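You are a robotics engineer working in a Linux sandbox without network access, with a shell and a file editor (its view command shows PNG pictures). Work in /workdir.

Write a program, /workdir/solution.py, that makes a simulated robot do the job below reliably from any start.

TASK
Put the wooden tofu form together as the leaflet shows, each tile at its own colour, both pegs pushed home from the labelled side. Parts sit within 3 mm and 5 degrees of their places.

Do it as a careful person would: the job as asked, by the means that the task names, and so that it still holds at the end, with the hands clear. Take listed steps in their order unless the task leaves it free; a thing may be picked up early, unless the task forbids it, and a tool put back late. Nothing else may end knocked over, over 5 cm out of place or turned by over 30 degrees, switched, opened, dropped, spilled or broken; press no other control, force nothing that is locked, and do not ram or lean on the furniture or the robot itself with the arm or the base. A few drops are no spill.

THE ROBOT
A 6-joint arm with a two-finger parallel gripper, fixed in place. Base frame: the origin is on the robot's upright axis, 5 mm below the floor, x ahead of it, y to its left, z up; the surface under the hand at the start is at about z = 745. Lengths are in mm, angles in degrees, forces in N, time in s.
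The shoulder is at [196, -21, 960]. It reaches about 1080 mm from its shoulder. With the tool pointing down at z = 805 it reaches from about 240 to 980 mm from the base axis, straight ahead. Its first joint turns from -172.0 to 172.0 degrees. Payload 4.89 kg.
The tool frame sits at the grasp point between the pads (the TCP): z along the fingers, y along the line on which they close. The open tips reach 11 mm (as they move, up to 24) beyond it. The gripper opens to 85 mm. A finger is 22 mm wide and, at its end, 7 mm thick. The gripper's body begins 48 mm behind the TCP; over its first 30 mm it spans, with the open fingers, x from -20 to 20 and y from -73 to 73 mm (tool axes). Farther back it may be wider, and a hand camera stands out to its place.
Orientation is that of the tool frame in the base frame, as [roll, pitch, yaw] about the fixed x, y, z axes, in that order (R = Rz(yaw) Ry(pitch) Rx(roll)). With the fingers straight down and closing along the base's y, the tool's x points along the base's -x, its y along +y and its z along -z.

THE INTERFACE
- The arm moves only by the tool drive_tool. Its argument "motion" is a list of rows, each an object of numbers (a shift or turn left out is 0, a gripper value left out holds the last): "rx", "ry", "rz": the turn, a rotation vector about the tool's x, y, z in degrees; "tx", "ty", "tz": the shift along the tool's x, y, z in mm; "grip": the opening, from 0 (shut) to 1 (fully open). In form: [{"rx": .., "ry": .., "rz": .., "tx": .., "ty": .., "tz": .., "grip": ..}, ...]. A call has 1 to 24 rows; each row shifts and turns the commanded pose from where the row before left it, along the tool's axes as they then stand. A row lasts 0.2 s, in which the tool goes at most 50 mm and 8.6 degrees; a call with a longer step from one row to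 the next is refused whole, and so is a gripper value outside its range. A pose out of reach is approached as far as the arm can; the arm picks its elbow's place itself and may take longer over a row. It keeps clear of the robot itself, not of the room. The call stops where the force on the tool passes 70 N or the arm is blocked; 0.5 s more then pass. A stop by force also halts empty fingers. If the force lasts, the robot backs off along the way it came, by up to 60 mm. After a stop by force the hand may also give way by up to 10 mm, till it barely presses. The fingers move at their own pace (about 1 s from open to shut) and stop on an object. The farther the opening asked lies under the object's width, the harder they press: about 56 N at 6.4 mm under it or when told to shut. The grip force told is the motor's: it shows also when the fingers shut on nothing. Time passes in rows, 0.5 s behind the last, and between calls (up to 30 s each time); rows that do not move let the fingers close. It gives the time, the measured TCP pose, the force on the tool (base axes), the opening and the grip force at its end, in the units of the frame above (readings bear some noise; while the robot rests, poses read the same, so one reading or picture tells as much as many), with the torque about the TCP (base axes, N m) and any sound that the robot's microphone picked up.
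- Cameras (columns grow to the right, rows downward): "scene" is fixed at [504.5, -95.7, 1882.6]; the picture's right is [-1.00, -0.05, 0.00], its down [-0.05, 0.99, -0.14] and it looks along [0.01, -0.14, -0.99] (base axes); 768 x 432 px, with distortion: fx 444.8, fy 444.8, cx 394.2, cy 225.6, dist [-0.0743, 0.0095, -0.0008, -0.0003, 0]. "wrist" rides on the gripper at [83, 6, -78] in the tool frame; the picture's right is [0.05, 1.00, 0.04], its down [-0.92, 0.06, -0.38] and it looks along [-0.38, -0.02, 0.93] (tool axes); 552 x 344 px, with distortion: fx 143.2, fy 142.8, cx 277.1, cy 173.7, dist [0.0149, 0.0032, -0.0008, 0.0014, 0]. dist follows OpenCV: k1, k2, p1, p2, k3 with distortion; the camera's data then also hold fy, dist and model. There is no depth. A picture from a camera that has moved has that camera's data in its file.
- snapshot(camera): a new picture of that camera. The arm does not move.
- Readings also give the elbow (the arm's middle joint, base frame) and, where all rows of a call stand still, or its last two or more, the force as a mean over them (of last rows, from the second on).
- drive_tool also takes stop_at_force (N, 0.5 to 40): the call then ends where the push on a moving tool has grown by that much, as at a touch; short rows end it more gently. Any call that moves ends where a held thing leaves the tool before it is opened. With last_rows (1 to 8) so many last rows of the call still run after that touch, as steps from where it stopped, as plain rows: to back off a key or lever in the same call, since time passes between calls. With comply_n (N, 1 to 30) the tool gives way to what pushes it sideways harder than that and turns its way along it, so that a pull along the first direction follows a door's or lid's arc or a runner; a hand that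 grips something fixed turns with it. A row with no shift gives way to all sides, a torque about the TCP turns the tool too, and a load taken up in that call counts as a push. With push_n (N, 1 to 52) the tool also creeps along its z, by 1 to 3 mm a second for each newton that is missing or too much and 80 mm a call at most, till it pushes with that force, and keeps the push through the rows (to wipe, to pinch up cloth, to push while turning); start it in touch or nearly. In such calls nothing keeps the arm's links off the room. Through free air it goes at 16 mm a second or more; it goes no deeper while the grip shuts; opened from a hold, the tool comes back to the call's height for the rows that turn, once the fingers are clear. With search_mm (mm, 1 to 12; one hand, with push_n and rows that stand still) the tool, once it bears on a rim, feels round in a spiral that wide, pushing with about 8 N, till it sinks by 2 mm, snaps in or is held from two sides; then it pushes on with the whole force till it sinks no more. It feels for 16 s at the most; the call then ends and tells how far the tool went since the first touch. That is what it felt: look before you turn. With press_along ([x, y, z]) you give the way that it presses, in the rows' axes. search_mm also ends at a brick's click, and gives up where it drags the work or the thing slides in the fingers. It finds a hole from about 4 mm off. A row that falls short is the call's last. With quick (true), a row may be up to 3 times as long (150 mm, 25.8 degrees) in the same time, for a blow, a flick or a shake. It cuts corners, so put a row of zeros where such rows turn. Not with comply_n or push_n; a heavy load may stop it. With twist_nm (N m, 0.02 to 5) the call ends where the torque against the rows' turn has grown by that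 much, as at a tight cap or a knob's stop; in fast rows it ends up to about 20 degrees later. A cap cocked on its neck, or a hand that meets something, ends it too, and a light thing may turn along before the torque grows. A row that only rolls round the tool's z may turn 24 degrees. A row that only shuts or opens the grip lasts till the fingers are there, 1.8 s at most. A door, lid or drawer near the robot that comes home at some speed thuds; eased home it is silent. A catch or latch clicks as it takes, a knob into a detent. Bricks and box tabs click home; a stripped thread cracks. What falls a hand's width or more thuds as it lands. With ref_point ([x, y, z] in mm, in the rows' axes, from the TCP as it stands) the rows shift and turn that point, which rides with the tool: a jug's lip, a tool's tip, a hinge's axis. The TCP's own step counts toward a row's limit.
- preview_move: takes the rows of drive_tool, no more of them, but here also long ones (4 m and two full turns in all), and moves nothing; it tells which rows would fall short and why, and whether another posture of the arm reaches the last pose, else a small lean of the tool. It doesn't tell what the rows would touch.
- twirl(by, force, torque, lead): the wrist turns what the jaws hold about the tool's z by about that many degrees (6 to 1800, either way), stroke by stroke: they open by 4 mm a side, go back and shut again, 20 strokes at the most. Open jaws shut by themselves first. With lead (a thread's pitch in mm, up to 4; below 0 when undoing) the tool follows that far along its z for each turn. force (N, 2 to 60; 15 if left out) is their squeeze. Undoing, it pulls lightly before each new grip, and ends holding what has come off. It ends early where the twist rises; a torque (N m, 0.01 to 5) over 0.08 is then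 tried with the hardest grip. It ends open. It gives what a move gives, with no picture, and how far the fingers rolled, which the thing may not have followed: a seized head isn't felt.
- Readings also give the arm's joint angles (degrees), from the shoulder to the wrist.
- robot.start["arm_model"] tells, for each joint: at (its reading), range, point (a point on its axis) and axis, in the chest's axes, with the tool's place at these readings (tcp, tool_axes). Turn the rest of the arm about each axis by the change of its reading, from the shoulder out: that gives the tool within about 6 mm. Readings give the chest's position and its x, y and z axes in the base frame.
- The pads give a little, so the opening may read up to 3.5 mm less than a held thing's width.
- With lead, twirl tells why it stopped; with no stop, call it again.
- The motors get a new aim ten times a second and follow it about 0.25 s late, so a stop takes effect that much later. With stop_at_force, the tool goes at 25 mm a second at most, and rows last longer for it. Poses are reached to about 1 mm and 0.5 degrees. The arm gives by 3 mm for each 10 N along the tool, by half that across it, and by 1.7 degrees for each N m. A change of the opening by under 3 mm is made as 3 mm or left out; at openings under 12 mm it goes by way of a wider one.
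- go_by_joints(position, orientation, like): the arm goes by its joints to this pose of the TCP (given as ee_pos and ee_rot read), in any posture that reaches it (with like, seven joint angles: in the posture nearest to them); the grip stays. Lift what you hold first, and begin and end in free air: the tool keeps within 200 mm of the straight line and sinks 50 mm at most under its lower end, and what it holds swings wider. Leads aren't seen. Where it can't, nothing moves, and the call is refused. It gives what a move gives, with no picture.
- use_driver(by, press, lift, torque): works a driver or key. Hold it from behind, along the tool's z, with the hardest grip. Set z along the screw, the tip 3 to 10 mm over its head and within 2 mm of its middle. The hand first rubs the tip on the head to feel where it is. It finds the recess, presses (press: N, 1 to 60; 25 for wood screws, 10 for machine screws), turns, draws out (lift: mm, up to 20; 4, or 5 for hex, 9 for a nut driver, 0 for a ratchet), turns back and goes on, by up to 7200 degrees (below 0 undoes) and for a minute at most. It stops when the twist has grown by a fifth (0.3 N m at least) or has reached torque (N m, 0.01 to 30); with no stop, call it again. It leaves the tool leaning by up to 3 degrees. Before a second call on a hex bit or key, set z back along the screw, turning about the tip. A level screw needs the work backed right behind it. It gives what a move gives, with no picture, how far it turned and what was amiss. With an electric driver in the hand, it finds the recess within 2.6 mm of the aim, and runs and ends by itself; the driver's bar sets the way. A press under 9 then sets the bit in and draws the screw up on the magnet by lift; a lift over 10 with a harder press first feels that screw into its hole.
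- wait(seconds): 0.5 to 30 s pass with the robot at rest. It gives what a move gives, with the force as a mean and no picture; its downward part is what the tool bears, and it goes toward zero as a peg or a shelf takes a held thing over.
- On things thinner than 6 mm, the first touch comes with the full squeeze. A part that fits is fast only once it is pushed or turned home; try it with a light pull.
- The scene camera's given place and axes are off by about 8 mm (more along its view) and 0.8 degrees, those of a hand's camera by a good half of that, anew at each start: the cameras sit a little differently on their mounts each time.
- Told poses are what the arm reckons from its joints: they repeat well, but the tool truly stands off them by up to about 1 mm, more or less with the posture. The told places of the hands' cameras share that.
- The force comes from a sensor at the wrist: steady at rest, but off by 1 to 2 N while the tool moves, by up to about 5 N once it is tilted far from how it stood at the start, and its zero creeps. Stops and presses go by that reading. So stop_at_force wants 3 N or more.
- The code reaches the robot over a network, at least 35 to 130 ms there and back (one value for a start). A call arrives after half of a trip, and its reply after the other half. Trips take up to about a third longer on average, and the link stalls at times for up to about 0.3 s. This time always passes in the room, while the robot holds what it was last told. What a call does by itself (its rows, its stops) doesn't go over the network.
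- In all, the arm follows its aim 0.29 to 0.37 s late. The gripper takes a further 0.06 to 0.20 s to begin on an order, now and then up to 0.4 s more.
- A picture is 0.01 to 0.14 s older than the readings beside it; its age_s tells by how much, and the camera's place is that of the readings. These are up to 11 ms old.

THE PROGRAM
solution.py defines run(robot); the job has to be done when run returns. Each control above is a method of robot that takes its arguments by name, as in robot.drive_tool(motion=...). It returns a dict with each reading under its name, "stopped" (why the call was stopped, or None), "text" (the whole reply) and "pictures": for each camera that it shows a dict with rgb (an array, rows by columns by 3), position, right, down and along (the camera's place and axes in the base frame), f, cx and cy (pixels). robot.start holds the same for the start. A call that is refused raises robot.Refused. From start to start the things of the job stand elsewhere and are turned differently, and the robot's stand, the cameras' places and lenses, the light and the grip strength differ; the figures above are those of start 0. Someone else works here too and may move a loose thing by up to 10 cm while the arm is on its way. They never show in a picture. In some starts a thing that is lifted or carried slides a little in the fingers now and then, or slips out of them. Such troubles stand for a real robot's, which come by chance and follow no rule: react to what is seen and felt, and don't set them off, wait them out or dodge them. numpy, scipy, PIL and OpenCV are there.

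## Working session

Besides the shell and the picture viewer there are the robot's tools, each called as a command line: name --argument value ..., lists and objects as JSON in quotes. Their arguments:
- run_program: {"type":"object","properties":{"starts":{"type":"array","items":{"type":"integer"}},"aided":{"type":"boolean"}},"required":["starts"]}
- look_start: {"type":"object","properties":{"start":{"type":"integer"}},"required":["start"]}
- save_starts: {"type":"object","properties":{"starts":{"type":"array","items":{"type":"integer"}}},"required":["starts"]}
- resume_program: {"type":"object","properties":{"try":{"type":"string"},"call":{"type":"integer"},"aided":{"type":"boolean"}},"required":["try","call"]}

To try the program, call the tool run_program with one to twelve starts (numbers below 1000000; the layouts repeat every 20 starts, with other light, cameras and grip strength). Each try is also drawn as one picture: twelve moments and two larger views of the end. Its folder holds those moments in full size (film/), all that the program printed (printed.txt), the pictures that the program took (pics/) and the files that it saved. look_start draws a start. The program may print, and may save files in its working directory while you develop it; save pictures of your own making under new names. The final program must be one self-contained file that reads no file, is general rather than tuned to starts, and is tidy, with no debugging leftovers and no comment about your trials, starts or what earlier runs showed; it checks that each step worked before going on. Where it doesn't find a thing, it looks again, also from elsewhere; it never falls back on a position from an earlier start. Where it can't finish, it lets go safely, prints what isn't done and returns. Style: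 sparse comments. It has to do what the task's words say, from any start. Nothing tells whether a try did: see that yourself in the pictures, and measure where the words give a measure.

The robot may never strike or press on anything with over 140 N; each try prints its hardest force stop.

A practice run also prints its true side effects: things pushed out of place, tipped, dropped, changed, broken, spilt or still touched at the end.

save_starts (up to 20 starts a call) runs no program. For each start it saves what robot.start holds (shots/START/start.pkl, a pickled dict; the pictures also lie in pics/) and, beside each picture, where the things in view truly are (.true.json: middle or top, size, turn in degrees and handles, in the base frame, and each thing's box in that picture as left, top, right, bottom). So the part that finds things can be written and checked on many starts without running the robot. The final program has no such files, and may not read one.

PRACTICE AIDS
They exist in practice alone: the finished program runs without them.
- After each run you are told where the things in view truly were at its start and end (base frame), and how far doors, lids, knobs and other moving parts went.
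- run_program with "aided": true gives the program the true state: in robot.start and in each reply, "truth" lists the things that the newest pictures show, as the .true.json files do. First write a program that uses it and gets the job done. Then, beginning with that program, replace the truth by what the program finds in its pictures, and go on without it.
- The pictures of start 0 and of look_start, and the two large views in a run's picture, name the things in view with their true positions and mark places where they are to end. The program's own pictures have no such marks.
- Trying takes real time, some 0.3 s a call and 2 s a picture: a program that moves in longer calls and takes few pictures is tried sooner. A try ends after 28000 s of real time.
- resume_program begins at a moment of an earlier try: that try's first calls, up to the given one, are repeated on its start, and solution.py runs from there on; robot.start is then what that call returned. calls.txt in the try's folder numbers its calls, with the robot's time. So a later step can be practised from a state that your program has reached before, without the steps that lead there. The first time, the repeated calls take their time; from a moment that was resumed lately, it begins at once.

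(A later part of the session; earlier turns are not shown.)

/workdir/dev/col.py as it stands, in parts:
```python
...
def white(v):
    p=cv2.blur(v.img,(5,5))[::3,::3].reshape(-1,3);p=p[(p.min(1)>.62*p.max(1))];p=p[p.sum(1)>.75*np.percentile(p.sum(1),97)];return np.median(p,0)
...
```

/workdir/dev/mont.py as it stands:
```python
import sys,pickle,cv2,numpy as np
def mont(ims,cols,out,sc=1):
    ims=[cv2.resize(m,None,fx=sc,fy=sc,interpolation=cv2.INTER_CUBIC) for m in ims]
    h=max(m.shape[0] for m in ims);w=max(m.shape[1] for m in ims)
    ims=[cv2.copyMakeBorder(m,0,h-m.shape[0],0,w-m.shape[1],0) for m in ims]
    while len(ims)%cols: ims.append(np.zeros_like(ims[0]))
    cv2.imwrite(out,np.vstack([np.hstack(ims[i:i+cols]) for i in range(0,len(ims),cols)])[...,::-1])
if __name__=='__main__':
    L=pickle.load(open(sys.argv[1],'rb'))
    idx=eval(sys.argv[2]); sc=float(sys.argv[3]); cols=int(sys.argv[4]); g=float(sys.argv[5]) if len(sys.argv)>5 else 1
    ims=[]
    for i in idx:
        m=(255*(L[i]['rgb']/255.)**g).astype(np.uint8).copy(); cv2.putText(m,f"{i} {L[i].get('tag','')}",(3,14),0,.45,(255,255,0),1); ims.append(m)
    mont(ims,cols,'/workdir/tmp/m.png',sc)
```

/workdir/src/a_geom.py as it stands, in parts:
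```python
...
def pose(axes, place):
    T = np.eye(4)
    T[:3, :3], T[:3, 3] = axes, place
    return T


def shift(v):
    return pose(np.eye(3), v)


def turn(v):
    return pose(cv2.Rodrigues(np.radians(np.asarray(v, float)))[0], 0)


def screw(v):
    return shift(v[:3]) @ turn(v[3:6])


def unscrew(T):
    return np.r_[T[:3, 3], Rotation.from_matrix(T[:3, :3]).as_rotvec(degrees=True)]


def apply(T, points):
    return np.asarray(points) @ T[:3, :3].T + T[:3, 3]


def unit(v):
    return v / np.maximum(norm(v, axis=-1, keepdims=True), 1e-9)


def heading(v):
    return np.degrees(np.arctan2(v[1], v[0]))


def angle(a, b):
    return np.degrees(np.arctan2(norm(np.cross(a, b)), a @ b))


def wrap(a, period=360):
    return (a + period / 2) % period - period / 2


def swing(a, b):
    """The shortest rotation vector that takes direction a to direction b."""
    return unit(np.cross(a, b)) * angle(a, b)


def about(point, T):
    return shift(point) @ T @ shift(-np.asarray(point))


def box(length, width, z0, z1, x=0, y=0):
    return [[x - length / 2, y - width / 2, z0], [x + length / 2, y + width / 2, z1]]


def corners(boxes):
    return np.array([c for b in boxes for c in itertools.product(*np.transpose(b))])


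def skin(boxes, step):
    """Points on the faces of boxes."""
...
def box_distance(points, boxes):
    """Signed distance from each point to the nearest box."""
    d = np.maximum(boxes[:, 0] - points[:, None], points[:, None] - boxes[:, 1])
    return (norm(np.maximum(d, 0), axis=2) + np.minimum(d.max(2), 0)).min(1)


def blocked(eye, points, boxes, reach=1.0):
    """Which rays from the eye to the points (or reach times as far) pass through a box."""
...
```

View /workdir/tmp/m.png

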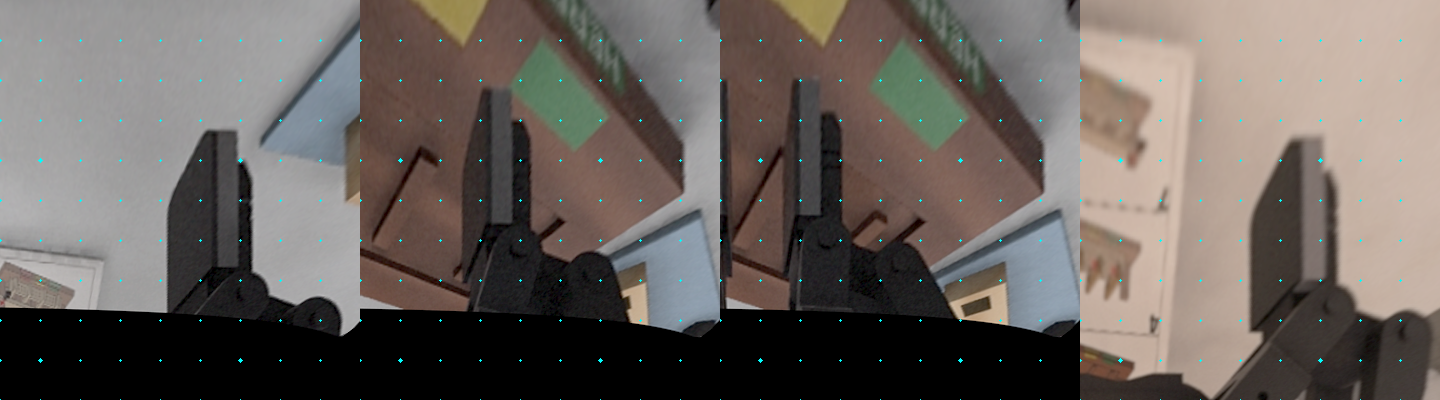

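View /workdir/runs/005_start16/film.png

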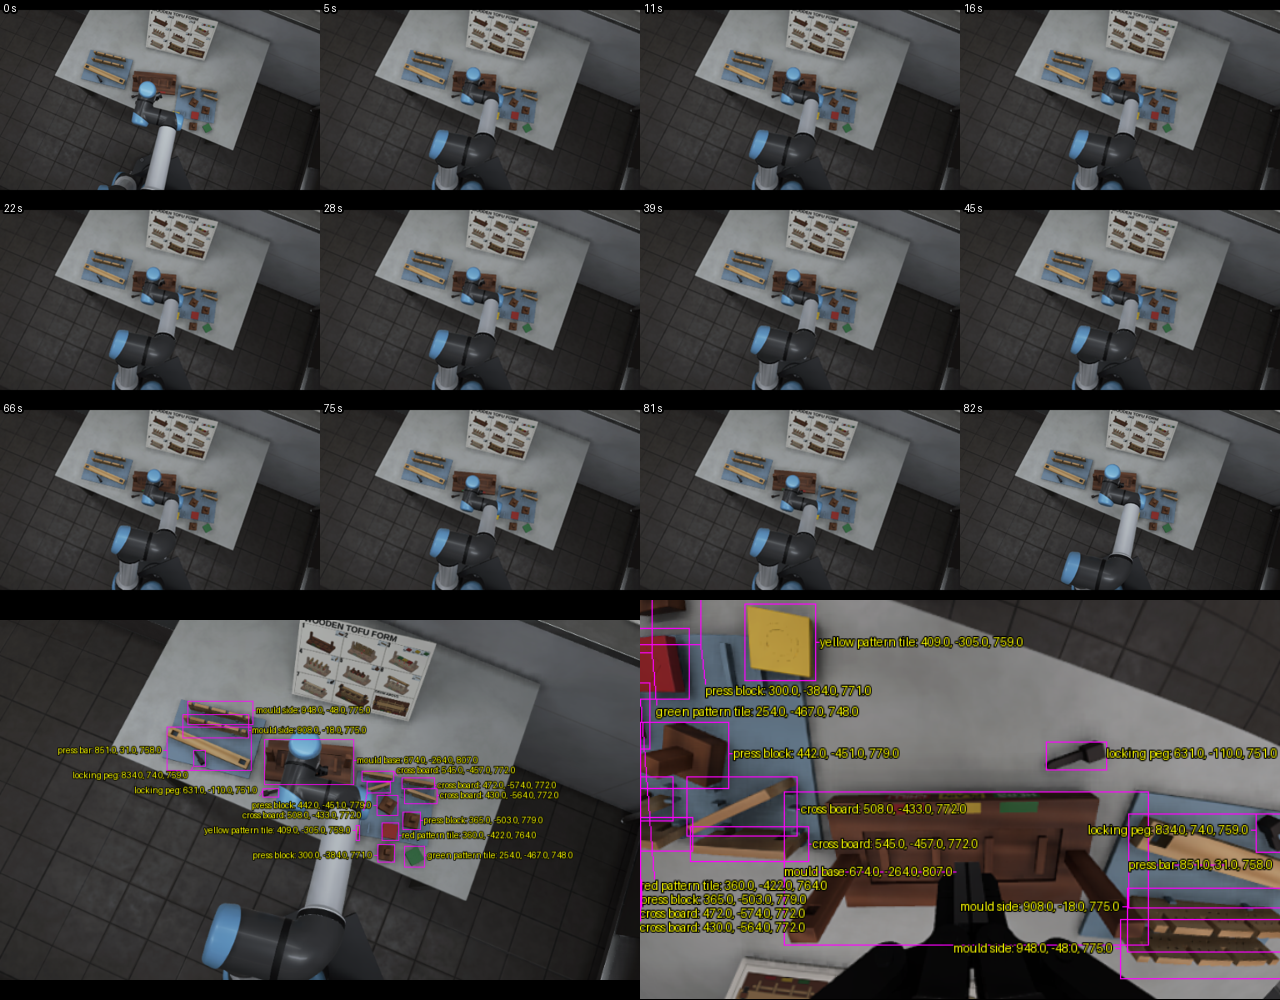

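```bash
cd /workdir; cat > src/b_shapes.py <<'EOF'
# ---------------------------------------------------------------- shapes

OPEN = 85.0
TRAY = 8.0
RIBS = (-90, -30, 30, 90)
CELLS = (-60, 0, 60)
POSTS = (-128, 128)
TILE_COLOURS = ("green", "yellow", "red")

# Solids and cut-outs at the kit's nominal size; the scale of the kit at hand is measured.
DRAWINGS = {
    "base": ([box(290, 140, 0, 20)] + [box(290, 34.5, 0, 26, y=y) for y in (-52.75, 52.75)]
             + [box(34.5, 140, 0, 26, x) for x in (-127.75, 127.75)]
             + [box(10, 49, 0, 26, x) for x in RIBS] + [box(22, 16, 0, 130, x) for x in POSTS],
             [box(10, 16, 106.2, 116.3, x) for x in POSTS]),
    "side": ([box(220, 10, 0, 50)], [box(11, 10, 28, 50, x) for x in RIBS]),
    "cross": ([box(100, 10, 0, 44)], [box(11, 10, 0, 22.5, x) for x in (-30, 30)]),
    "tile": ([box(48.5, 48.5, 0, 12)], []),
    "block": ([box(48.5, 48.5, 0, 22), box(18, 18, 0, 58)], []),
    "bar": ([box(300, 36, 0, 16)], [box(23, 17, 0, 16, x) for x in POSTS]),
    "peg": ([box(16, 18, 0, 18, y=-19), box(9, 50, 0, 9, y=-3), box(4.4, 6, 0, 9, y=25)], []),
}
PERIOD = {"base": 180, "side": 180, "cross": 180, "tile": 90, "block": 90, "bar": 180, "peg": 360}
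WOOD = {"base": "dark", "side": "light", "cross": "light", "block": "dark", "bar": "light", "peg": "black"}


def voxels(solids, cuts):
    boxes = np.array(solids + cuts, float)
    lines = [np.unique(boxes[:, :, k]) for k in range(3)]
    middles = np.stack(np.meshgrid(*[(a[1:] + a[:-1]) / 2 for a in lines], indexing="ij"), -1)[..., None, :]
    inside = ((middles > boxes[:, 0]) & (middles < boxes[:, 1])).all(-1)
    return lines, inside[..., :len(solids)].any(-1) & ~inside[..., len(solids):].any(-1)


def cover(lines, full):
    """A few boxes that together fill the voxels."""
    left, boxes = full.copy(), []
    while left.any():
        lo = np.argwhere(left)[0]
        hi = lo + 1
        for k, step in enumerate(np.eye(3, dtype=int)):
            while hi[k] < full.shape[k] and full[tuple(map(slice, lo, hi + step))].all():
                hi = hi + step
        left[tuple(map(slice, lo, hi))] = False
        boxes.append([[lines[k][end[k]] for k in range(3)] for end in (lo, hi)])
    return np.array(boxes)


def creases(lines, full):
    """The voxels' edges, as (start, end, normal of one face, normal of the other, convex)."""
    edges = []
    for k in range(3):
        i, j = [a for a in range(3) if a != k]
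        cells = np.pad(np.moveaxis(full, k, 2), 1).astype(int)
        quad = np.stack([cells[:-1, :-1], cells[:-1, 1:], cells[1:, :-1], cells[1:, 1:]], -1)
        code = (quad @ [1, 2, 4, 8]) * (quad.sum(-1) % 2)
        for a, b in np.argwhere(code.any(2)):
            stops = np.flatnonzero(np.diff(code[a, b]))
            for first, last in zip(stops, stops[1:]):
                q = quad[a, b, last]
                if q.sum() % 2:
                    ends = np.zeros((2, 3))
                    ends[:, i], ends[:, j], ends[:, k] = lines[i][a], lines[j][b], lines[k][[first, last]]
                    edges.append((*ends, np.eye(3)[i] * (q @ [1, 1, -1, -1]), np.eye(3)[j] * (q @ [1, -1, 1, -1]),
                                  q.sum() == 1))
    return edges


def label_edges():
    frame = np.array([[-20, -70, 26.1], [-20, -55.8, 26.1], [20, -55.8, 26.1], [20, -70, 26.1]])
    return [(a + X * x, b + X * x, Z, Z, False) for x in CELLS for a, b in zip(frame, frame[1:])]


def tapered(edges):
    """Gives the peg its pointed tip."""
    kept = [e for e in edges if e[0][1] != 22]
    return kept + [(np.array([4.5 * s, 22, z]), np.array([2.2 * s, 28, z]), unit(np.array([6 * s, 2.3, 0])), up, True)
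                   for s in (-1, 1) for z, up in ((0, -Z), (9, Z))]


class Shape:
    """A part's boxes and sample points on its edges and faces."""

    def __init__(self, kind, scale):
        self.kind, self.scale = kind, scale
        grid = voxels(*DRAWINGS[kind])
        self.solids = np.array(DRAWINGS[kind][0], float) * scale
        self.boxes = cover(*grid) * scale
        self.corners = corners(self.solids)
        self.size = np.ptp(self.corners, axis=0)
        self.centre = Z * (26 * scale if kind == "base" else self.size[2] / 2)
        self.skin = skin(self.boxes, 7)
        edges = creases(*grid) + (label_edges() if kind == "base" else [])
        bevel = 0 if kind == "side" else 0.2
        step = 5 if self.size[0] > 150 else 2.5
        rows = []
        for number, (a, b, one, other, convex) in enumerate(tapered(edges) if kind == "peg" else edges):
            for p in np.linspace(a, b, max(4, int(norm(b - a) / step) + 1))[1:-1]:
                rows.append(np.r_[p * scale, unit(b - a), one, other, convex, number])
        rows = np.array(rows)
        self.sharp, self.along, self.one, self.other = np.split(rows[:, :12], 4, 1)
        self.convex, self.edge = rows[:, 12] > 0, rows[:, 13]
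        self.points = self.sharp - (self.one + self.other) * self.convex[:, None] * bevel


class Body:
    """A part at a pose."""

    def __init__(self, shape, T, colour=None):
        self.shape, self.T = shape, T
        self.kind = shape.kind
        self.colour = colour or WOOD[shape.kind]
        self.score = 0.0

    def at(self, T):
        return Body(self.shape, T, self.colour)

    @property
    def centre(self):
        return apply(self.T, self.shape.centre)

    @property
    def foot(self):
        return apply(self.T, self.shape.corners)[:, 2].min()

    @property
    def top(self):
        return apply(self.T, self.shape.corners)[:, 2].max()

    @property
    def up(self):
        """The part's own axis that points most nearly upward."""
        row = self.T[2, :3]
        return np.sign(row) * (np.arange(3) == abs(row).argmax())

    @property
    def tilt(self):
        return angle(self.up, self.T[2, :3])

    def levelled(self):
        return self.at(about(self.centre, turn(swing(self.T[:3, :3] @ self.up, Z))) @ self.T)

    def distance(self, points):
        """The least distance to the points, negative inside; 40 if they are farther than that."""
        local = apply(inv(self.T), points)
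        near = (abs(local - Z * self.shape.size[2] / 2) < self.shape.size / 2 + 40).all(1)
        return min(40.0, box_distance(local[near], self.shape.boxes).min()) if near.any() else 40.0


def tip_reach(gap):
    """How far the finger tips reach beyond the TCP."""
    return 24.3 - 57 + np.sqrt(57 ** 2 - (gap / 2 - 5) ** 2)


def finger_boxes(gap):
    inner, tip = gap / 2, tip_reach(gap)
    knuckle = inner + 32
    one = [(11, inner, inner + 7.5, tip - 38, tip), (8, inner, inner + 12, tip - 38, tip - 9),
           (8, inner, inner + 16, tip - 38, tip - 18), (11, inner, inner + 23, tip - 38, tip - 30),
           (14, inner, knuckle, tip - 70, tip - 44), (14, 0, max(knuckle, knuckle / 2 + 35), -75, tip - 68),
           (14, 0, 69, -85, -64), (20, 0, inner + 14, -80, tip - 38)]
    return np.array([np.sort([[-x, s * y0, z0], [x, s * y1, z1]], 0) for x, y0, y1, z0, z1 in one for s in (-1, 1)])


PALM = skin(np.array([box(76, 86, -160, -58), box(50, 60, -125, -68, x=80), box(90, 90, -300, -160)], float), 12)


def hand_points(gap):
    boxes = finger_boxes(gap)
    return np.r_[skin(boxes[:4], 4), skin(boxes[4:], 9), PALM]


EOF
cat > src/c_vision.py <<'EOF'
# ---------------------------------------------------------------- vision

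FLAT = np.array([30, 30, 6, 0.05, 0.05, 20])
LOOSE = np.array([30, 30, 10, 20, 20, 20])


def ramp(x, zero, one):
    return np.clip((x - zero) / (one - zero), 0, 1)


def told_pose(data):
    axes = np.transpose([data["right"], data["down"], data["along"]])
    return pose(Rotation.from_matrix(axes).as_matrix(), data["position"])


def sample(image, pixels, method=cv2.INTER_LINEAR):
    pixels = np.asarray(pixels, np.float32)
    values = cv2.remap(image, pixels.reshape(len(pixels), -1, 2), None, method)
    return values.reshape(pixels.shape[:-1] + image.shape[2:])


class Lens:
    """What is learnt about a camera: how it truly sits on its mount, and how it shows the colours."""

    def __init__(self):
        self.fix = np.eye(4)
        self.white = np.ones(3, np.float32)
        self.hue = {"red": 0.0, "dark": 18.0, "light": 32.0, "yellow": 50.0}

    def balance(self, image):
        hue, sat, val = cv2.split(cv2.cvtColor(image / self.white, cv2.COLOR_RGB2HSV))
        return (hue + 90) % 360 - 90, sat, val

    def learn(self, views):
        pixels = np.concatenate([cv2.blur(v.image, (3, 3))[::2, ::2].reshape(-1, 3) for v in views])
        grey = pixels[pixels.min(1) > 0.62 * pixels.max(1)]
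        self.white = np.median(grey[grey.sum(1) > 0.75 * np.percentile(grey.sum(1), 97)], 0)
        hue, sat, val = self.balance(pixels[None])
        typical = {"red": (abs(hue) < 14) & (sat > 0.62) & (val > 0.8),
                   "dark": (abs(hue - 16) < 12) & (sat > 0.42) & (abs(val - 0.6) < 0.15),
                   "light": (abs(hue - 34) < 11) & (abs(sat - 0.47) < 0.11) & (val > 0.95),
                   "yellow": (abs(hue - 51) < 10) & (sat > 0.63) & (val > 1.1)}
        self.hue.update({name: float(np.median(hue[m])) for name, m in typical.items() if m.sum() > 40})
        for view in views:
            view.masks = None

    def classify(self, image):
        hue, sat, val = self.balance(cv2.GaussianBlur(image, (0, 0), 0.7))
        red, dark, light, yellow = (self.hue[k] for k in ("red", "dark", "light", "yellow"))
        chroma = sat * val
        warm = ramp(sat, 0.12, 0.34) * ramp(chroma, 0.04, 0.1) * (abs(hue - 20) < 55)
        is_red = ramp((dark - hue) / max(dark - red, 8) + (chroma - 0.45) * (chroma > 0.3), 0.35, 0.75)
        is_red *= ramp(chroma, 0.12, 0.24)
        is_yellow = ramp((hue - light) / max(yellow - light, 8) + 2 * (sat - 0.6) * (sat > 0.45), 0.4, 0.8)
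        is_light = ramp((hue - dark) / max(light - dark, 8) + 0.9 * (val - 0.55), 0.3, 0.7)
        wood = warm * (1 - is_red) * (1 - is_yellow)
        ground = np.clip(cv2.dilate(cv2.blur(val * (1 - warm), (9, 9)), np.ones((61, 61))), 0.6, 1.1)
        return {"red": warm * is_red, "yellow": warm * is_yellow,
                "light": wood * is_light, "dark": wood * (1 - is_light),
                "green": ramp(sat, 0.12, 0.34) * ramp(chroma, 0.04, 0.1) * (abs(hue - 128) < 42),
                "blue": ramp(sat, 0.08, 0.2) * ramp(chroma, 0.04, 0.08) * (abs(hue - 208) < 35),
                "black": ramp(val / ground, 0.75, 0.4) * ramp(chroma, 0.14, 0.08),
                "bare": ramp(sat, 0.2, 0.12) * ramp(val, 0.45, 0.6)}


class View:
    """A picture, with the camera's pose and (for the hand camera) the tool's."""

    def __init__(self, data, lens, tool=None, gap=None):
        self.data, self.lens, self.tool, self.gap = data, lens, tool, gap
        self.image = data["rgb"].astype(np.float32)
        self.told = told_pose(data)
        self.focal = np.array([data["f"], data.get("fy", data["f"])])
        self.size = np.array(self.image.shape[1::-1])
        self.masks = None
        self.fingers = None if tool is None else finger_boxes(gap) + np.array([[-1.5, 0.2, -1], [1.5, -0.2, 0]])

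    def from_hand(self):
        """The same picture with the tool's frame for the world."""
        twin = View(self.data, self.lens, np.eye(4), self.gap)
        twin.told, twin.masks = inv(self.tool) @ self.told, self.masks
        return twin

    @property
    def T(self):
        return self.told @ self.lens.fix

    def mask(self, colour):
        self.masks = self.masks or self.lens.classify(self.image)
        return self.masks[colour]

    def project(self, points):
        q = apply(inv(self.T), points)
        x, y = np.moveaxis(q[..., :2] / np.maximum(q[..., 2:], 1e-2), -1, 0).clip(-3, 3)
        k1, k2, p1, p2, k3 = self.data.get("dist", np.zeros(5))
        r = np.minimum(x * x + y * y, 1.2 * ((self.size / 2 / self.focal) ** 2).sum())
        radial = 1 + r * (k1 + r * (k2 + r * k3))
        bent = [x * radial + 2 * p1 * x * y + p2 * (r + 2 * x * x), y * radial + 2 * p2 * x * y + p1 * (r + 2 * y * y)]
        return np.stack(bent, -1) * self.focal + [self.data["cx"], self.data["cy"]]

    def shows(self, points, bodies=()):
        pixels = self.project(points)
        seen = ((pixels > 4) & (pixels < self.size - 5)).all(1)
        screens = [(b.T, b.shape.boxes) for b in bodies] + ([] if self.tool is None else [(self.tool, self.fingers)])
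        eye = self.T[:3, 3]
        for T, boxes in screens:
            back = inv(T)
            seen[seen] = ~blocked(apply(back, eye), apply(back, points[seen]), boxes)
        return seen


class Trace:
    """The edge points of a body that a view shows."""

    def __init__(self, view, body, others, outline, resting):
        shape = body.shape
        eye = apply(inv(body.T), view.T[:3, 3])
        outward = shape.one + shape.other
        facing = [((eye - shape.points) * n).sum(1) > 0 for n in (shape.one, shape.other)]
        keep = facing[0] | facing[1]
        if outline:
            keep = shape.convex & (facing[0] != facing[1])
            keep[keep] = ~blocked(eye, (shape.sharp + outward)[keep], shape.boxes, np.inf)
        elif resting:
            keep &= apply(body.T, shape.sharp)[:, 2] > body.foot + 1.5
        self.wanted = keep.sum()
        keep[keep] = view.shows(apply(body.T, (shape.sharp + 0.1 * outward)[keep]), [body, *others])
        self.view, self.index = view, np.flatnonzero(keep)
        self.update(body)
        if not outline and len(self.index):
            # Edges that lie close together in the picture blur into one.
            across, along = self.normal @ self.pixels.T, self.tangent @ self.pixels.T
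            edge = shape.edge[self.index]
            close = (abs(across - np.diag(across)[:, None]) < 2.8) & (abs(along - np.diag(along)[:, None]) < 2.5)
            self.index = self.index[~(close & (edge != edge[:, None]) & (abs(self.normal @ self.normal.T) > 0.7)).any(1)]
            self.update(body)

    def update(self, body):
        shape, i = body.shape, self.index
        places = apply(body.T, shape.points[i] + [0 * shape.along[i], shape.along[i], shape.one[i] + shape.other[i]])
        self.points = places[0]
        self.pixels, ahead, outside = self.view.project(places)
        self.tangent = unit(ahead - self.pixels)
        self.normal = self.tangent @ [[0, 1], [-1, 0]]
        self.normal *= np.where(((outside - self.pixels) * self.normal).sum(1) < 0, -1, 1)[:, None]

    def profile(self, image, offsets, method):
        line = self.pixels[:, None] + self.normal[:, None] * offsets[:, None]
        return sum(sample(image, line + s * self.tangent[:, None], method) for s in (-1, 0, 1)) / 3

    def measure(self, reach, colour=None):
        """Offset in pixels and strength of the nearest edge: of the colour's patch, or of any kind."""
        if colour:
            offsets = np.arange(-reach - 3, reach + 3.1)
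            values = self.profile(self.view.mask(colour), offsets, cv2.INTER_LINEAR)
            slope = (values[:, :-4] + values[:, 1:-3] - values[:, 3:-1] - values[:, 4:]) / 1.6
            offsets, step = offsets[3:-3], 1.0
        else:
            offsets = np.arange(-reach - 1, reach + 1.1, 0.5)
            values = self.profile(self.view.image, offsets, cv2.INTER_CUBIC)
            slope = norm(values[:, 2:] - values[:, :-2], axis=2) / (0.13 * self.view.lens.white.mean())
            offsets, step = offsets[2:-2], 0.5
        before, peak, after = slope[:, :-2], slope[:, 1:-1], slope[:, 2:]
        merit = ((peak >= before) & (peak > after) & (peak > 0.22)) * np.sqrt(abs(peak)) * np.exp(-(offsets / reach) ** 2)
        best = np.arange(len(merit)), merit.argmax(1)
        before, peak, after = before[best], peak[best], after[best]
        fine = np.clip(0.5 * (before - after) / np.minimum(before - 2 * peak + after, -1e-6), -0.5, 0.5)
        return offsets[best[1]] + step * fine, np.minimum(peak, 1) * (merit[best] > 0)

    def gradient(self):
        """How the points' pixels move along their normals as the points move in the world."""
        T = self.view.T
        q = apply(inv(T), self.points)
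        n = self.normal * self.view.focal / q[:, 2:]
        return np.c_[n, -(n * q[:, :2]).sum(1) / q[:, 2]] @ T[:3, :3].T


def neighbours(body, bodies, margin=90):
    room = norm(body.shape.size) / 2 + margin
    return [b for b in bodies if b is not body and norm(b.centre - body.centre) < room + norm(b.shape.size) / 2]


def fit(body, views, spread, others=(), coarse=(), fine=(3, 2, 2), calibrate=False, resting=True, pivot=None):
    """Moves a body till its edges lie on those in the views; spread is how far each of six ways may go.

    coarse and fine list search widths in pixels, for the colour's outline and for all edges.
    With calibrate, the kit's scale and the camera's place on its mount are fitted too.
    """
    start, lens = body, views[0].lens
    pivot = body.centre if pivot is None else pivot
    others = neighbours(body, others)
    stiff = np.diag(np.r_[spread, [5, 5, 5, 0.5, 0.5, 0.5, 0.05] if calibrate else []] ** -2.0)
    state = np.r_[np.zeros(6), np.r_[unscrew(lens.fix), 0] if calibrate else []]
    for reach, colour in [(r, body.colour) for r in coarse] + [(r, None) for r in fine]:
        rows, errors, weights = [], [], []
        for view in views:
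            trace = Trace(view, body, others, colour is not None, resting)
            if len(trace.index) < 4:
                continue
            error, strength = trace.measure(reach, colour)
            g = trace.gradient()
            columns = [g, np.radians(np.cross(trace.points - pivot - state[:3], g))]
            if calibrate:
                axes, eye = view.T[:3, :3], view.T[:3, 3]
                columns += [-g @ axes, -np.radians(np.cross(trace.points - eye, g)) @ axes,
                            (g * (trace.points - body.T[:3, 3])).sum(1, keepdims=True)]
            rows.append(np.hstack(columns))
            errors.append(error)
            weights.append(strength ** 2 * (0.3 if colour else 1.5))
        if not rows:
            break
        rows, errors, weights = map(np.concatenate, (rows, errors, weights))
        step = np.zeros(len(state))
        for width in (0.6, 0.35, 0.2, 0.2):
            weighted = rows.T * weights / (1 + ((errors - rows @ step) / (width * reach)) ** 2) ** 1.5
            step = np.linalg.solve(weighted @ rows + stiff, weighted @ errors - stiff @ state)
        state = state + step
        body = start.at(about(pivot, screw(state)) @ start.T)
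        if calibrate:
            lens.fix = screw(state[6:12])
            body.shape = Shape(body.kind, start.shape.scale * (1 + state[12]))
    body = body.at(body.T)
    body.score = match(body, views, others)
    return body


def match(body, views, others=()):
    """The share of a body's outline that the views bear out, in colour and edge."""
    good = count = wanted = 0
    for view in views:
        trace = Trace(view, body, others, True, True)
        wanted += trace.wanted
        if len(trace.index):
            error, strength = trace.measure(2.5)
            inside = trace.profile(view.mask(body.colour), np.array([-2.5, -1.5]), cv2.INTER_LINEAR).max(1)
            good += (ramp(inside, 0.2, 0.6) * ramp(strength, 0.2, 0.45) * ramp(abs(error), 1.8, 0.8)).sum()
            count += len(trace.index)
    return good / max(count, 0.12 * wanted, 8)


def best_views(point, views, count, others=()):
    near = point + np.r_[np.eye(3), -np.eye(3)[:2]] * 20

    def merit(view):
        ray = view.T[:3, 3] - point
        return view.shows(near, others).mean() ** 2 * ray[2] / norm(ray) ** 2

    return [v for v in sorted(views, key=merit, reverse=True)[:count] if merit(v) > 0]


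class Plan:
    """A map from above of a square patch, on which the views agree about colours at a height."""

    def __init__(self, views, centre, half, cell=2.0):
        self.views, self.cell = views, cell
        self.count = int(2 * half / cell / 8 + 1) * 8
        self.origin = np.asarray(centre[:2]) - self.count * cell / 2
        self.layers = {}

    def layer(self, colour, z):
        key = colour, round(z)
        if key not in self.layers:
            line = (np.arange(self.count // 4) * 4 + 1.5) * self.cell
            x, y = np.meshgrid(line + self.origin[0], line + self.origin[1])
            grid = np.stack([x, y, np.full_like(x, z)], -1)
            total, weights = 0.0, 1e-9
            for view in self.views:
                ray = view.T[:3, 3] - grid
                seen = view.shows(grid.reshape(-1, 3)).reshape(x.shape)
                weight = cv2.erode(seen.astype(np.float32), None) * ramp(unit(ray)[..., 2], 0.5, 0.85)
                weight, pixels = (cv2.resize(a.astype(np.float32), None, fx=4, fy=4) for a in (weight, view.project(grid)))
                total, weights = total + weight * sample(view.mask(colour), pixels), weights + weight
            self.layers[key] = (total / weights).astype(np.float32)
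        return self.layers[key]

    def read(self, colour, z, points):
        return sample(self.layer(colour, z), (points[..., :2] - self.origin) / self.cell)

    def guesses(self, body, floor, count, known=()):
        """Likely poses of a body that rests at a height on the face that it has downward now."""
        body = body.at(shift(np.r_[-body.centre[:2], floor - body.foot]) @ body.T)
        boxes = np.sort(apply(body.T, body.shape.solids), 1)
        heights = [boxes[1, 1, 2]] if body.kind == "base" else np.unique(boxes[:2, 1, 2].round() - 1)
        lo, hi = boxes.min((0, 1)) - 12, boxes.max((0, 1)) + 12
        x, y = (a.ravel() for a in np.meshgrid(np.arange(lo[0], hi[0], 1.1), np.arange(lo[1], hi[1], 1.1)))
        pad = int(norm(hi[:2] - lo[:2]) / self.cell)
        layers, probes = [], []
        for level, z in enumerate(heights):
            layers.append(np.pad(ramp(self.layer(body.colour, z), 0.3, 0.85), pad))
            cut = boxes[(boxes[:, 0, 2] < z) & (boxes[:, 1, 2] >= z)][..., :2]
            depth = box_distance(np.c_[x, y], cut)
            for sign, where in ((1, depth < -1.5), (-1, abs(depth - 2.5 * self.cell) < self.cell)):
                chosen = np.random.default_rng(0).choice(np.flatnonzero(where), 60)
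                probes += [(x[i], y[i], level, sign / 60 / len(heights)) for i in chosen]
        layers, probes = np.array(layers), np.array(probes)
        stride = 2 if body.shape.size[0] > 150 else 1
        cells = np.argwhere(layers[0, ::stride, ::stride] > 0.5) * stride
        places = np.c_[self.origin + (cells[:, ::-1] - pad) * self.cell, np.full(len(cells), heights[0] - 2)]
        free = cv2.erode(layers[0], np.ones((int(min(hi[:2] - lo[:2]) / self.cell) + 2,) * 2))[tuple(cells.T)] < 0.5
        for other in known:
            free[free] = box_distance(apply(inv(other.T), places[free]), other.shape.solids) > 1
        cells, places = cells[free], places[free, :2]
        if not len(cells):
            return []
        flat = cells @ [layers.shape[2], 1]
        period = PERIOD[body.kind] if body.up[2] else 360
        yaws = np.arange(0, period, min(7.5, 300 * self.cell / body.shape.size.max()))
        scores = []
        for yaw in yaws:
            u, v = (probes[:, :2] @ turn(Z * yaw)[:2, :2].T / self.cell).round().astype(int).T
            offsets = probes[:, 2].astype(int) * layers[0].size + v * layers.shape[2] + u
            scores.append(layers.ravel()[flat[:, None] + offsets] @ probes[:, 3].astype(np.float32))
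        score, yaw = np.max(scores, 0), yaws[np.argmax(scores, 0)]
        found = []
        while len(found) < count and score.max() > 0.25:
            i = score.argmax()
            found.append(body.at(shift(np.r_[places[i], 0]) @ turn(Z * yaw[i]) @ body.T))
            found[-1].score = score[i]
            local = (places - places[i]) @ turn(Z * yaw[i])[:2, :2]
            score[(abs(local) < (hi - lo)[:2] / 2 - 8).all(1)] = 0
        return found


def refine(guess, views, others=(), coarse=(8, 5, 3), count=4):
    """Fits a resting part, lying flat if that does as well as lying askew."""
    views = best_views(guess.centre, views, count, neighbours(guess, others))
    if not views:
        return guess.at(guess.T)
    askew = fit(guess, views, LOOSE, others, coarse)
    flat = fit((askew if askew.tilt < 6 else guess).levelled(), views, FLAT, others, coarse[1:])
    return flat if flat.score > askew.score - (0.05 if askew.tilt < 2.5 else 0) else askew


def overlaps(body, others):
    points = apply(body.T, body.shape.skin[::3] * 0.8 + body.shape.centre * 0.2)
    return any((box_distance(apply(inv(b.T), points), b.shape.boxes) < 0).mean() > 0.2
               for b in neighbours(body, others, 0))


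FACES = {"side": [X * 90, X * 180], "cross": [X * 90, X * 180], "bar": [X * 90], "tile": [X * 90],
         "block": [X * 90], "peg": [Y * 90, Y * -90, Y * 180, X * 90]}


def detect(plan, model, floors, count, known, fallen=False, least=0.6):
    """Up to count parts like the model, upright or (if fallen) on any face."""
    faces = [np.zeros(3)] + (FACES[model.kind] if fallen else [])
    guesses = [g for face in faces for z in floors for g in plan.guesses(model.at(turn(face)), z, count + 2, known)]
    fits = []
    for guess in sorted(guesses, key=lambda g: -g.score)[:3 * count + 3 * len(faces)]:
        sure = [b for b in fits if b.score > 0.9 and not fallen]
        if len(sure) < count and not overlaps(guess, sure):
            fits.append(refine(guess, plan.views, [*known, *sure]))
    found = []
    for body in sorted(fits, key=lambda b: -b.score):
        if body.score > least and min(floors) - 5 < body.foot < max(floors) + 8 and not overlaps(body, [*known, *found]):
            found.append(body)
    return found[:count]


def label_colours(base, views):
    """For each cell, how much of each tile colour its label shows."""
    points = apply(base.T, np.array([[x, -63, 26.2] for x in CELLS]) * base.shape.scale)
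    seen = [view.shows(points, [base]) for view in views]
    total = sum(np.array([sample(v.mask(c), v.project(points)) * s for c in TILE_COLOURS]) for v, s in zip(views, seen))
    return (total / np.maximum(np.sum(seen, 0), 1)).T


def detect_base(views, centre, half, table, scales):
    """The best fit of the base, with its labels on its -y side, or None."""
    plan = Plan(views, centre, half, cell=4.0)
    guesses = [g for s in scales for g in plan.guesses(Body(Shape("base", s), np.eye(4)), table, 2)]
    fits = []
    for guess in sorted(guesses, key=lambda g: -g.score)[:3]:
        near = best_views(guess.centre, views, 4)
        if near:
            base = fit(guess, near, FLAT * [1, 1, 3, 1, 1, 1], coarse=(12, 8, 5, 3), fine=())
            base.T = max((base.T, base.T @ turn(Z * 180)), key=lambda T: label_colours(base.at(T), near).sum())
            base.score += guess.score + label_colours(base, near).max(1).mean()
            fits.append(base)
    return max(fits, key=lambda b: b.score, default=None)


EOF
cat > dev/t1.py <<'EOF'
import os;os.environ['OMP_NUM_THREADS']='1'
import sys,pickle,time,glob
exec(''.join(open(f).read() for f in sorted(glob.glob('/workdir/src/[a-d]_*.py'))))
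np.set_printoptions(suppress=True,precision=2,linewidth=170)
def kind(n): return [k for k in DRAWINGS if k in n][0]
def cmp(b,tr):
    t=min([t for t in tr if b.kind in t['name']],key=lambda t:norm(t['centre']-b.centre))
    d=apply(b.T,Z*b.shape.size[2]/2)-t['centre'];y=wrap(heading(b.T[:3,0])-t['yaw'],PERIOD[b.kind])
    bad=norm(d)>1.8 or abs(y)>1.5 or abs(b.tilt-t['tilt'])>2
    return f"{b.kind} {b.score:.2f}"+(f" <<{d} y{y:.1f} t{b.tilt:.0f}/{t['tilt']}>>" if bad else '')
if __name__=='__main__':
  for f in sys.argv[1:]:
    d=pickle.load(open(f+'/log.pkl','rb'));lens=Lens();tr=d['truth']
    V=[View(l,lens,l['tool'],l['gap']) for l in d['log']];S=V[:10];C=V[10:16]
    t0=time.time();lens.learn(S+C)
    b=detect_base(S,[560,-200],700,745,(.94,1,1.06));print(f,{k:round(v) for k,v in lens.hue.items()},cmp(b,tr),b.shape.scale,round(time.time()-t0,1))
    b=fit(b,C,FLAT*[1,1,3,1,1,1],coarse=(14,10,6,4,3),fine=(3,2,2,1.5),calibrate=True)
    print(cmp(b,tr),round(b.shape.scale*290,1),tr[0]['size'][0],unscrew(lens.fix),round(time.time()-t0,1))
    s=b.shape.scale;z=b.foot;plan=Plan(S+C,b.centre,700);known=[b]
    for k,n,c in [('bar',1,None),('side',2,None),('cross',4,None),('block',3,None),('peg',2,None)]+[('tile',1,c) for c in TILE_COLOURS]:
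        F=detect(plan,Body(Shape(k,s),np.eye(4),c),[z,z+8*s]+[z+16*s]*(k=='tile'),n,known);known+=F
        print('  ',len(F),n,[cmp(x,tr) for x in F],round(time.time()-t0,1))
    for i in sorted({v.data['tag'] for v in V[16:]}):
        g=min(known,key=lambda b:norm(b.centre-tr[i]['centre']));o=[k for k in known if k is not g]
        print(cmp(refine(g,[v for v in V if v.data['tag']==i],o),tr),end='; ')
    print(round(time.time()-t0,1))
EOF
python3 dev/t1.py runs/007_start*
```

```text
runs/007_start0 {'red': -3, 'dark': 21, 'light': 32, 'yellow': 49} base 2.24 <<[-4.01 -2.6   9.27] y0.2 t0/0>> 1.06 0.5
base 0.87 307.9 305.0 [ 5.15 -1.55  6.98 -0.42 -0.02 -0.14] 0.9
   1 1 ['bar 0.93 <<[0.44 1.6  0.85] y0.1 t0/0>>'] 1.2
   2 2 ['side 0.95 <<[0.84 1.03 1.27] y-0.1 t0/0>>', 'side 0.93 <<[1.49 1.68 1.21] y0.1 t0/0>>'] 1.7
   4 4 ['cross 0.95 <<[ 0.41 -0.56  2.31] y0.3 t0/0>>', 'cross 0.94 <<[ 0.48 -0.25  2.13] y-0.4 t0/0>>', 'cross 0.91 <<[0.69 0.02 3.  ] y0.0 t0/0>>', 'cross 0.90 <<[ 0.19 -0.16  2.32] y-0.1 t0/0>>'] 2.4
   3 3 ['block 1.00 <<[ 1.29 -0.94  0.92] y0.6 t0/0>>', 'block 0.95 <<[ 0.51 -0.32  2.01] y0.5 t0/0>>', 'block 0.94 <<[ 0.6  -0.05  1.84] y0.4 t0/0>>'] 3.1
   2 2 ['peg 1.00 <<[-0.29  0.89  2.04] y-0.1 t0/0>>', 'peg 1.00 <<[-0.58  0.3   1.81] y-0.2 t0/0>>'] 7.0
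   1 1 ['tile 0.98 <<[ 0.14 -0.24  0.81] y1.6 t14/14>>'] 7.4
   1 1 ['tile 0.88'] 8.0
   1 1 ['tile 0.99'] 8.5
side 0.94; tile 0.99; block 1.00; tile 1.00 <<[ 0.19 -0.1   0.59] y1.3 t21/19>>; cross 0.99; bar 0.93; peg 1.00 <<[ 0.52  1.79 -0.74] y-0.2 t0/0>>; peg 1.00; 8.8
runs/007_start1 {'red': -5, 'dark': 12, 'light': 29, 'yellow': 44} base 2.09 <<[-1.68 -5.18 -3.59] y0.5 t0/0>> 0.94 0.4
base 0.87 268.3 270.0 [ 1.14 -1.76 -0.91 -0.23  0.38  0.25] 0.7
   1 1 ['bar 0.94'] 1.1
   2 2 ['side 0.93', 'side 0.91'] 1.5
   4 4 ['cross 0.95', 'cross 0.87', 'cross 0.81', 'cross 0.80'] 2.2
   3 3 ['block 0.99', 'block 0.94 <<[ 1.05 -0.35 -2.06] y1.0 t0/0>>', 'block 0.94 <<[ 0.41  0.01 -1.91] y0.6 t0/0>>'] 2.8
   2 2 ['peg 0.99 <<[ 1.01  0.25 -2.09] y0.3 t0/0>>', 'peg 0.99'] 5.8
   1 1 ['tile 0.99 <<[-0.64 -0.53 -3.67] y0.2 t0/0>>'] 6.2
   1 1 ['tile 0.91 <<[ 0.76 -1.13 -1.7 ] y-0.3 t0/0>>'] 6.6
   1 1 ['tile 0.95 <<[ 0.61  0.35 -1.91] y0.2 t0/0>>'] 6.9
side 0.95; block 1.00; cross 0.76; bar 1.00; peg 1.00; peg 0.99; 7.2
runs/007_start11 {'red': 10, 'dark': 27, 'light': 40, 'yellow': 52} base 1.90 <<[-4.52 -6.42 -7.86] y0.2 t0/0>> 0.94 0.4
base 0.88 279.7 282.0 [ 7.51 -0.22 -2.65 -0.27  0.32  0.43] 0.7
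   1 1 ['bar 0.94 <<[-0.72 -0.88 -1.69] y-0.3 t0/0>>'] 1.0
   2 2 ['side 0.98 <<[-0.67 -0.29 -1.66] y-0.2 t0/0>>', 'side 0.98'] 1.4
   4 4 ['cross 0.91 <<[-0.04  0.45 -1.79] y-0.2 t0/0>>', 'cross 0.88 <<[ 0.06 -0.19 -2.77] y-0.3 t0/0>>', 'cross 0.85 <<[ 0.53  0.04 -2.13] y-0.6 t0/0>>', 'cross 0.83 <<[ 0.37 -0.36 -1.79] y-0.3 t0/0>>'] 2.2
   3 3 ['block 1.00 <<[-1.61 -0.83 -1.54] y-0.1 t0/0>>', 'block 0.99 <<[-0.81 -0.05 -3.07] y-0.1 t0/0>>', 'block 0.95 <<[ 0.   -0.91 -3.53] y0.1 t0/0>>'] 2.9
   1 2 ['peg 0.99 <<[-1.4  -1.18 -1.46] y-0.3 t0/0>>'] 6.2
   1 1 ['tile 0.99 <<[ 0.44 -1.12 -3.5 ] y0.7 t13/14>>'] 6.6
   1 1 ['tile 0.91 <<[-0.15 -0.57 -2.73] y0.0 t27/27>>'] 7.1
   1 1 ['tile 0.98 <<[ 0.15 -1.05 -3.4 ] y0.0 t28/29>>'] 7.5
side 0.98; tile 0.98 <<[ 0.17 -0.54 -1.99] y0.5 t13/14>>; block 1.00; tile 0.89; tile 1.00; cross 0.80; bar 0.95; peg 1.00; bar 0.85 <<[-2.09  3.11  0.68] y-0.4 t0/0>>; 7.8
runs/007_start35 {'red': 1, 'dark': 17, 'light': 35, 'yellow': 52} base 2.09 <<[-4.19  0.53  8.02] y-0.0 t0/0>> 0.94 0.5
base 0.85 281.3 280.0 [ 0.13 -0.7   4.53 -0.31  0.16  0.15] 0.8
   1 1 ['bar 0.93 <<[0.32 0.06 2.28] y0.1 t0/0>>'] 1.1
   2 2 ['side 0.92', 'side 0.63 <<[395.41 483.85  -1.06] y10.2 t4/0>>'] 1.7
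   2 4 ['cross 0.86 <<[-0.03 -0.94  1.82] y-0.0 t0/0>>', 'cross 0.84 <<[ 1.03 -0.47  0.18] y-0.2 t3/0>>'] 2.5
   3 3 ['block 0.98 <<[-1.19 -1.18 -1.72] y0.2 t0/0>>', 'block 0.88', 'block 0.84'] 3.4
   2 2 ['peg 0.96', 'peg 0.93'] 6.1
   1 1 ['tile 0.98 <<[-1.09 -0.42 -1.96] y0.5 t0/0>>'] 6.6
   1 1 ['tile 0.91'] 7.0
   1 1 ['tile 0.93'] 7.4
side 0.96; block 0.99; cross 0.90; bar 0.97; peg 0.97; peg 1.00; 7.7
```

```bash
cd /workdir; cat >> dev/t1.py <<'EOF'
def overlay(v,bodies,sc=2,at=None,half=70):
    m=cv2.resize((255*(v.image/255.)**.7).astype(np.uint8),None,fx=sc,fy=sc,interpolation=cv2.INTER_CUBIC)
    for b in bodies:
        P=apply(b.T,b.shape.sharp+.1*(b.shape.one+b.shape.other))
        for x,y in ((v.project(P[v.shows(P,bodies)])+.5)*sc-.5).round().astype(int): m[y,x]=(0,255,255)
    if at is not None:
        x,y=np.clip(v.project(at),half,v.size-half).astype(int)*sc;m=m[y-half*sc:y+half*sc,x-half*sc:x+half*sc]
    return m
def classes(v):
    C=dict(red=(255,0,0),yellow=(255,255,0),light=(255,190,130),dark=(130,50,20),green=(0,200,0),blue=(60,120,255),black=(255,0,255),bare=(120,120,120))
    return np.clip(sum(v.mask(k)[...,None]*np.array(c) for k,c in C.items()),0,255).astype(np.uint8)
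from mont import mont
EOF
cd dev; python3 - <<'EOF'
from t1 import *
ims=[]
for s in (0,1,11,35):
    d=pickle.load(open(f'../runs/007_start{s}/log.pkl','rb'));lens=Lens();tr=d['truth']
    V=[View(l,lens,l['tool'],l['gap']) for l in d['log']];S=V[:10];C=V[10:16];lens.learn(S+C)
    b=detect_base(S,[560,-200],700,745,(.94,1,1.06))
    b=fit(b,C,FLAT*[1,1,3,1,1,1],coarse=(14,10,6,4,3),fine=(3,2,2,1.5),calibrate=True)
    for W in (C,C,C+S):
        b=fit(b,W,FLAT,fine=(2,2,1.5),calibrate=True)
        print(s,round(b.shape.scale*290,1),tr[0]['size'][0],unscrew(lens.fix),round(b.foot,1),tr[0]['foot_top_z'][0],np.array([np.median(abs(e[w>.5])) for e,w in [Trace(v,b,[],False,True).measure(2) for v in C]]))
    ims+=[overlay(V[6],[b],1),classes(V[6]),classes(V[7 if s==35 else 4])]
mont(ims[6:],3,'../tmp/m.png')
EOF
```

```text
0 308.0 305.0 [ 5.12 -1.56  6.97 -0.42 -0.01 -0.15] 743.9 745.0 [0.14 0.12 0.11 0.11 0.12 0.12]
0 308.0 305.0 [ 5.11 -1.57  6.95 -0.42 -0.01 -0.15] 743.8 745.0 [0.13 0.11 0.11 0.12 0.13 0.12]
0 305.1 305.0 [ 5.24 -0.84  9.06 -0.23 -0.01 -0.21] 744.2 745.0 [0.17 0.18 0.11 0.13 0.16 0.15]
1 268.1 270.0 [ 1.14 -1.77 -0.7  -0.23  0.38  0.25] 746.2 747.0 [0.15 0.2  0.19 0.21 0.18 0.21]
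1 268.0 270.0 [ 1.14 -1.78 -0.68 -0.23  0.38  0.26] 746.2 747.0 [0.15 0.2  0.19 0.21 0.18 0.21]
1 269.6 270.0 [ 1.37 -0.97 -2.56 -0.13  0.34  0.12] 746.4 747.0 [0.19 0.2  0.2  0.24 0.2  0.22]
11 280.0 282.0 [ 7.48 -0.2  -2.97 -0.27  0.32  0.43] 730.5 731.0 [0.11 0.12 0.14 0.13 0.12 0.13]
11 280.0 282.0 [ 7.46 -0.19 -3.02 -0.27  0.33  0.42] 730.5 731.0 [0.12 0.12 0.14 0.13 0.11 0.13]
11 281.5 282.0 [ 8.03  0.49 -4.37 -0.15  0.21  0.52] 730.3 731.0 [0.15 0.12 0.14 0.17 0.13 0.15]
35 281.9 280.0 [ 0.13 -0.66  3.97 -0.31  0.16  0.15] 748.1 749.0 [0.22 0.21 0.16 0.2  0.17 0.18]
35 282.1 280.0 [ 0.13 -0.66  3.85 -0.31  0.17  0.15] 748.0 749.0 [0.22 0.21 0.15 0.21 0.17 0.18]
35 279.7 280.0 [ 0.38 -0.55  6.01 -0.25  0.12  0.1 ] 748.2 749.0 [0.24 0.2  0.14 0.22 0.15 0.21]
```

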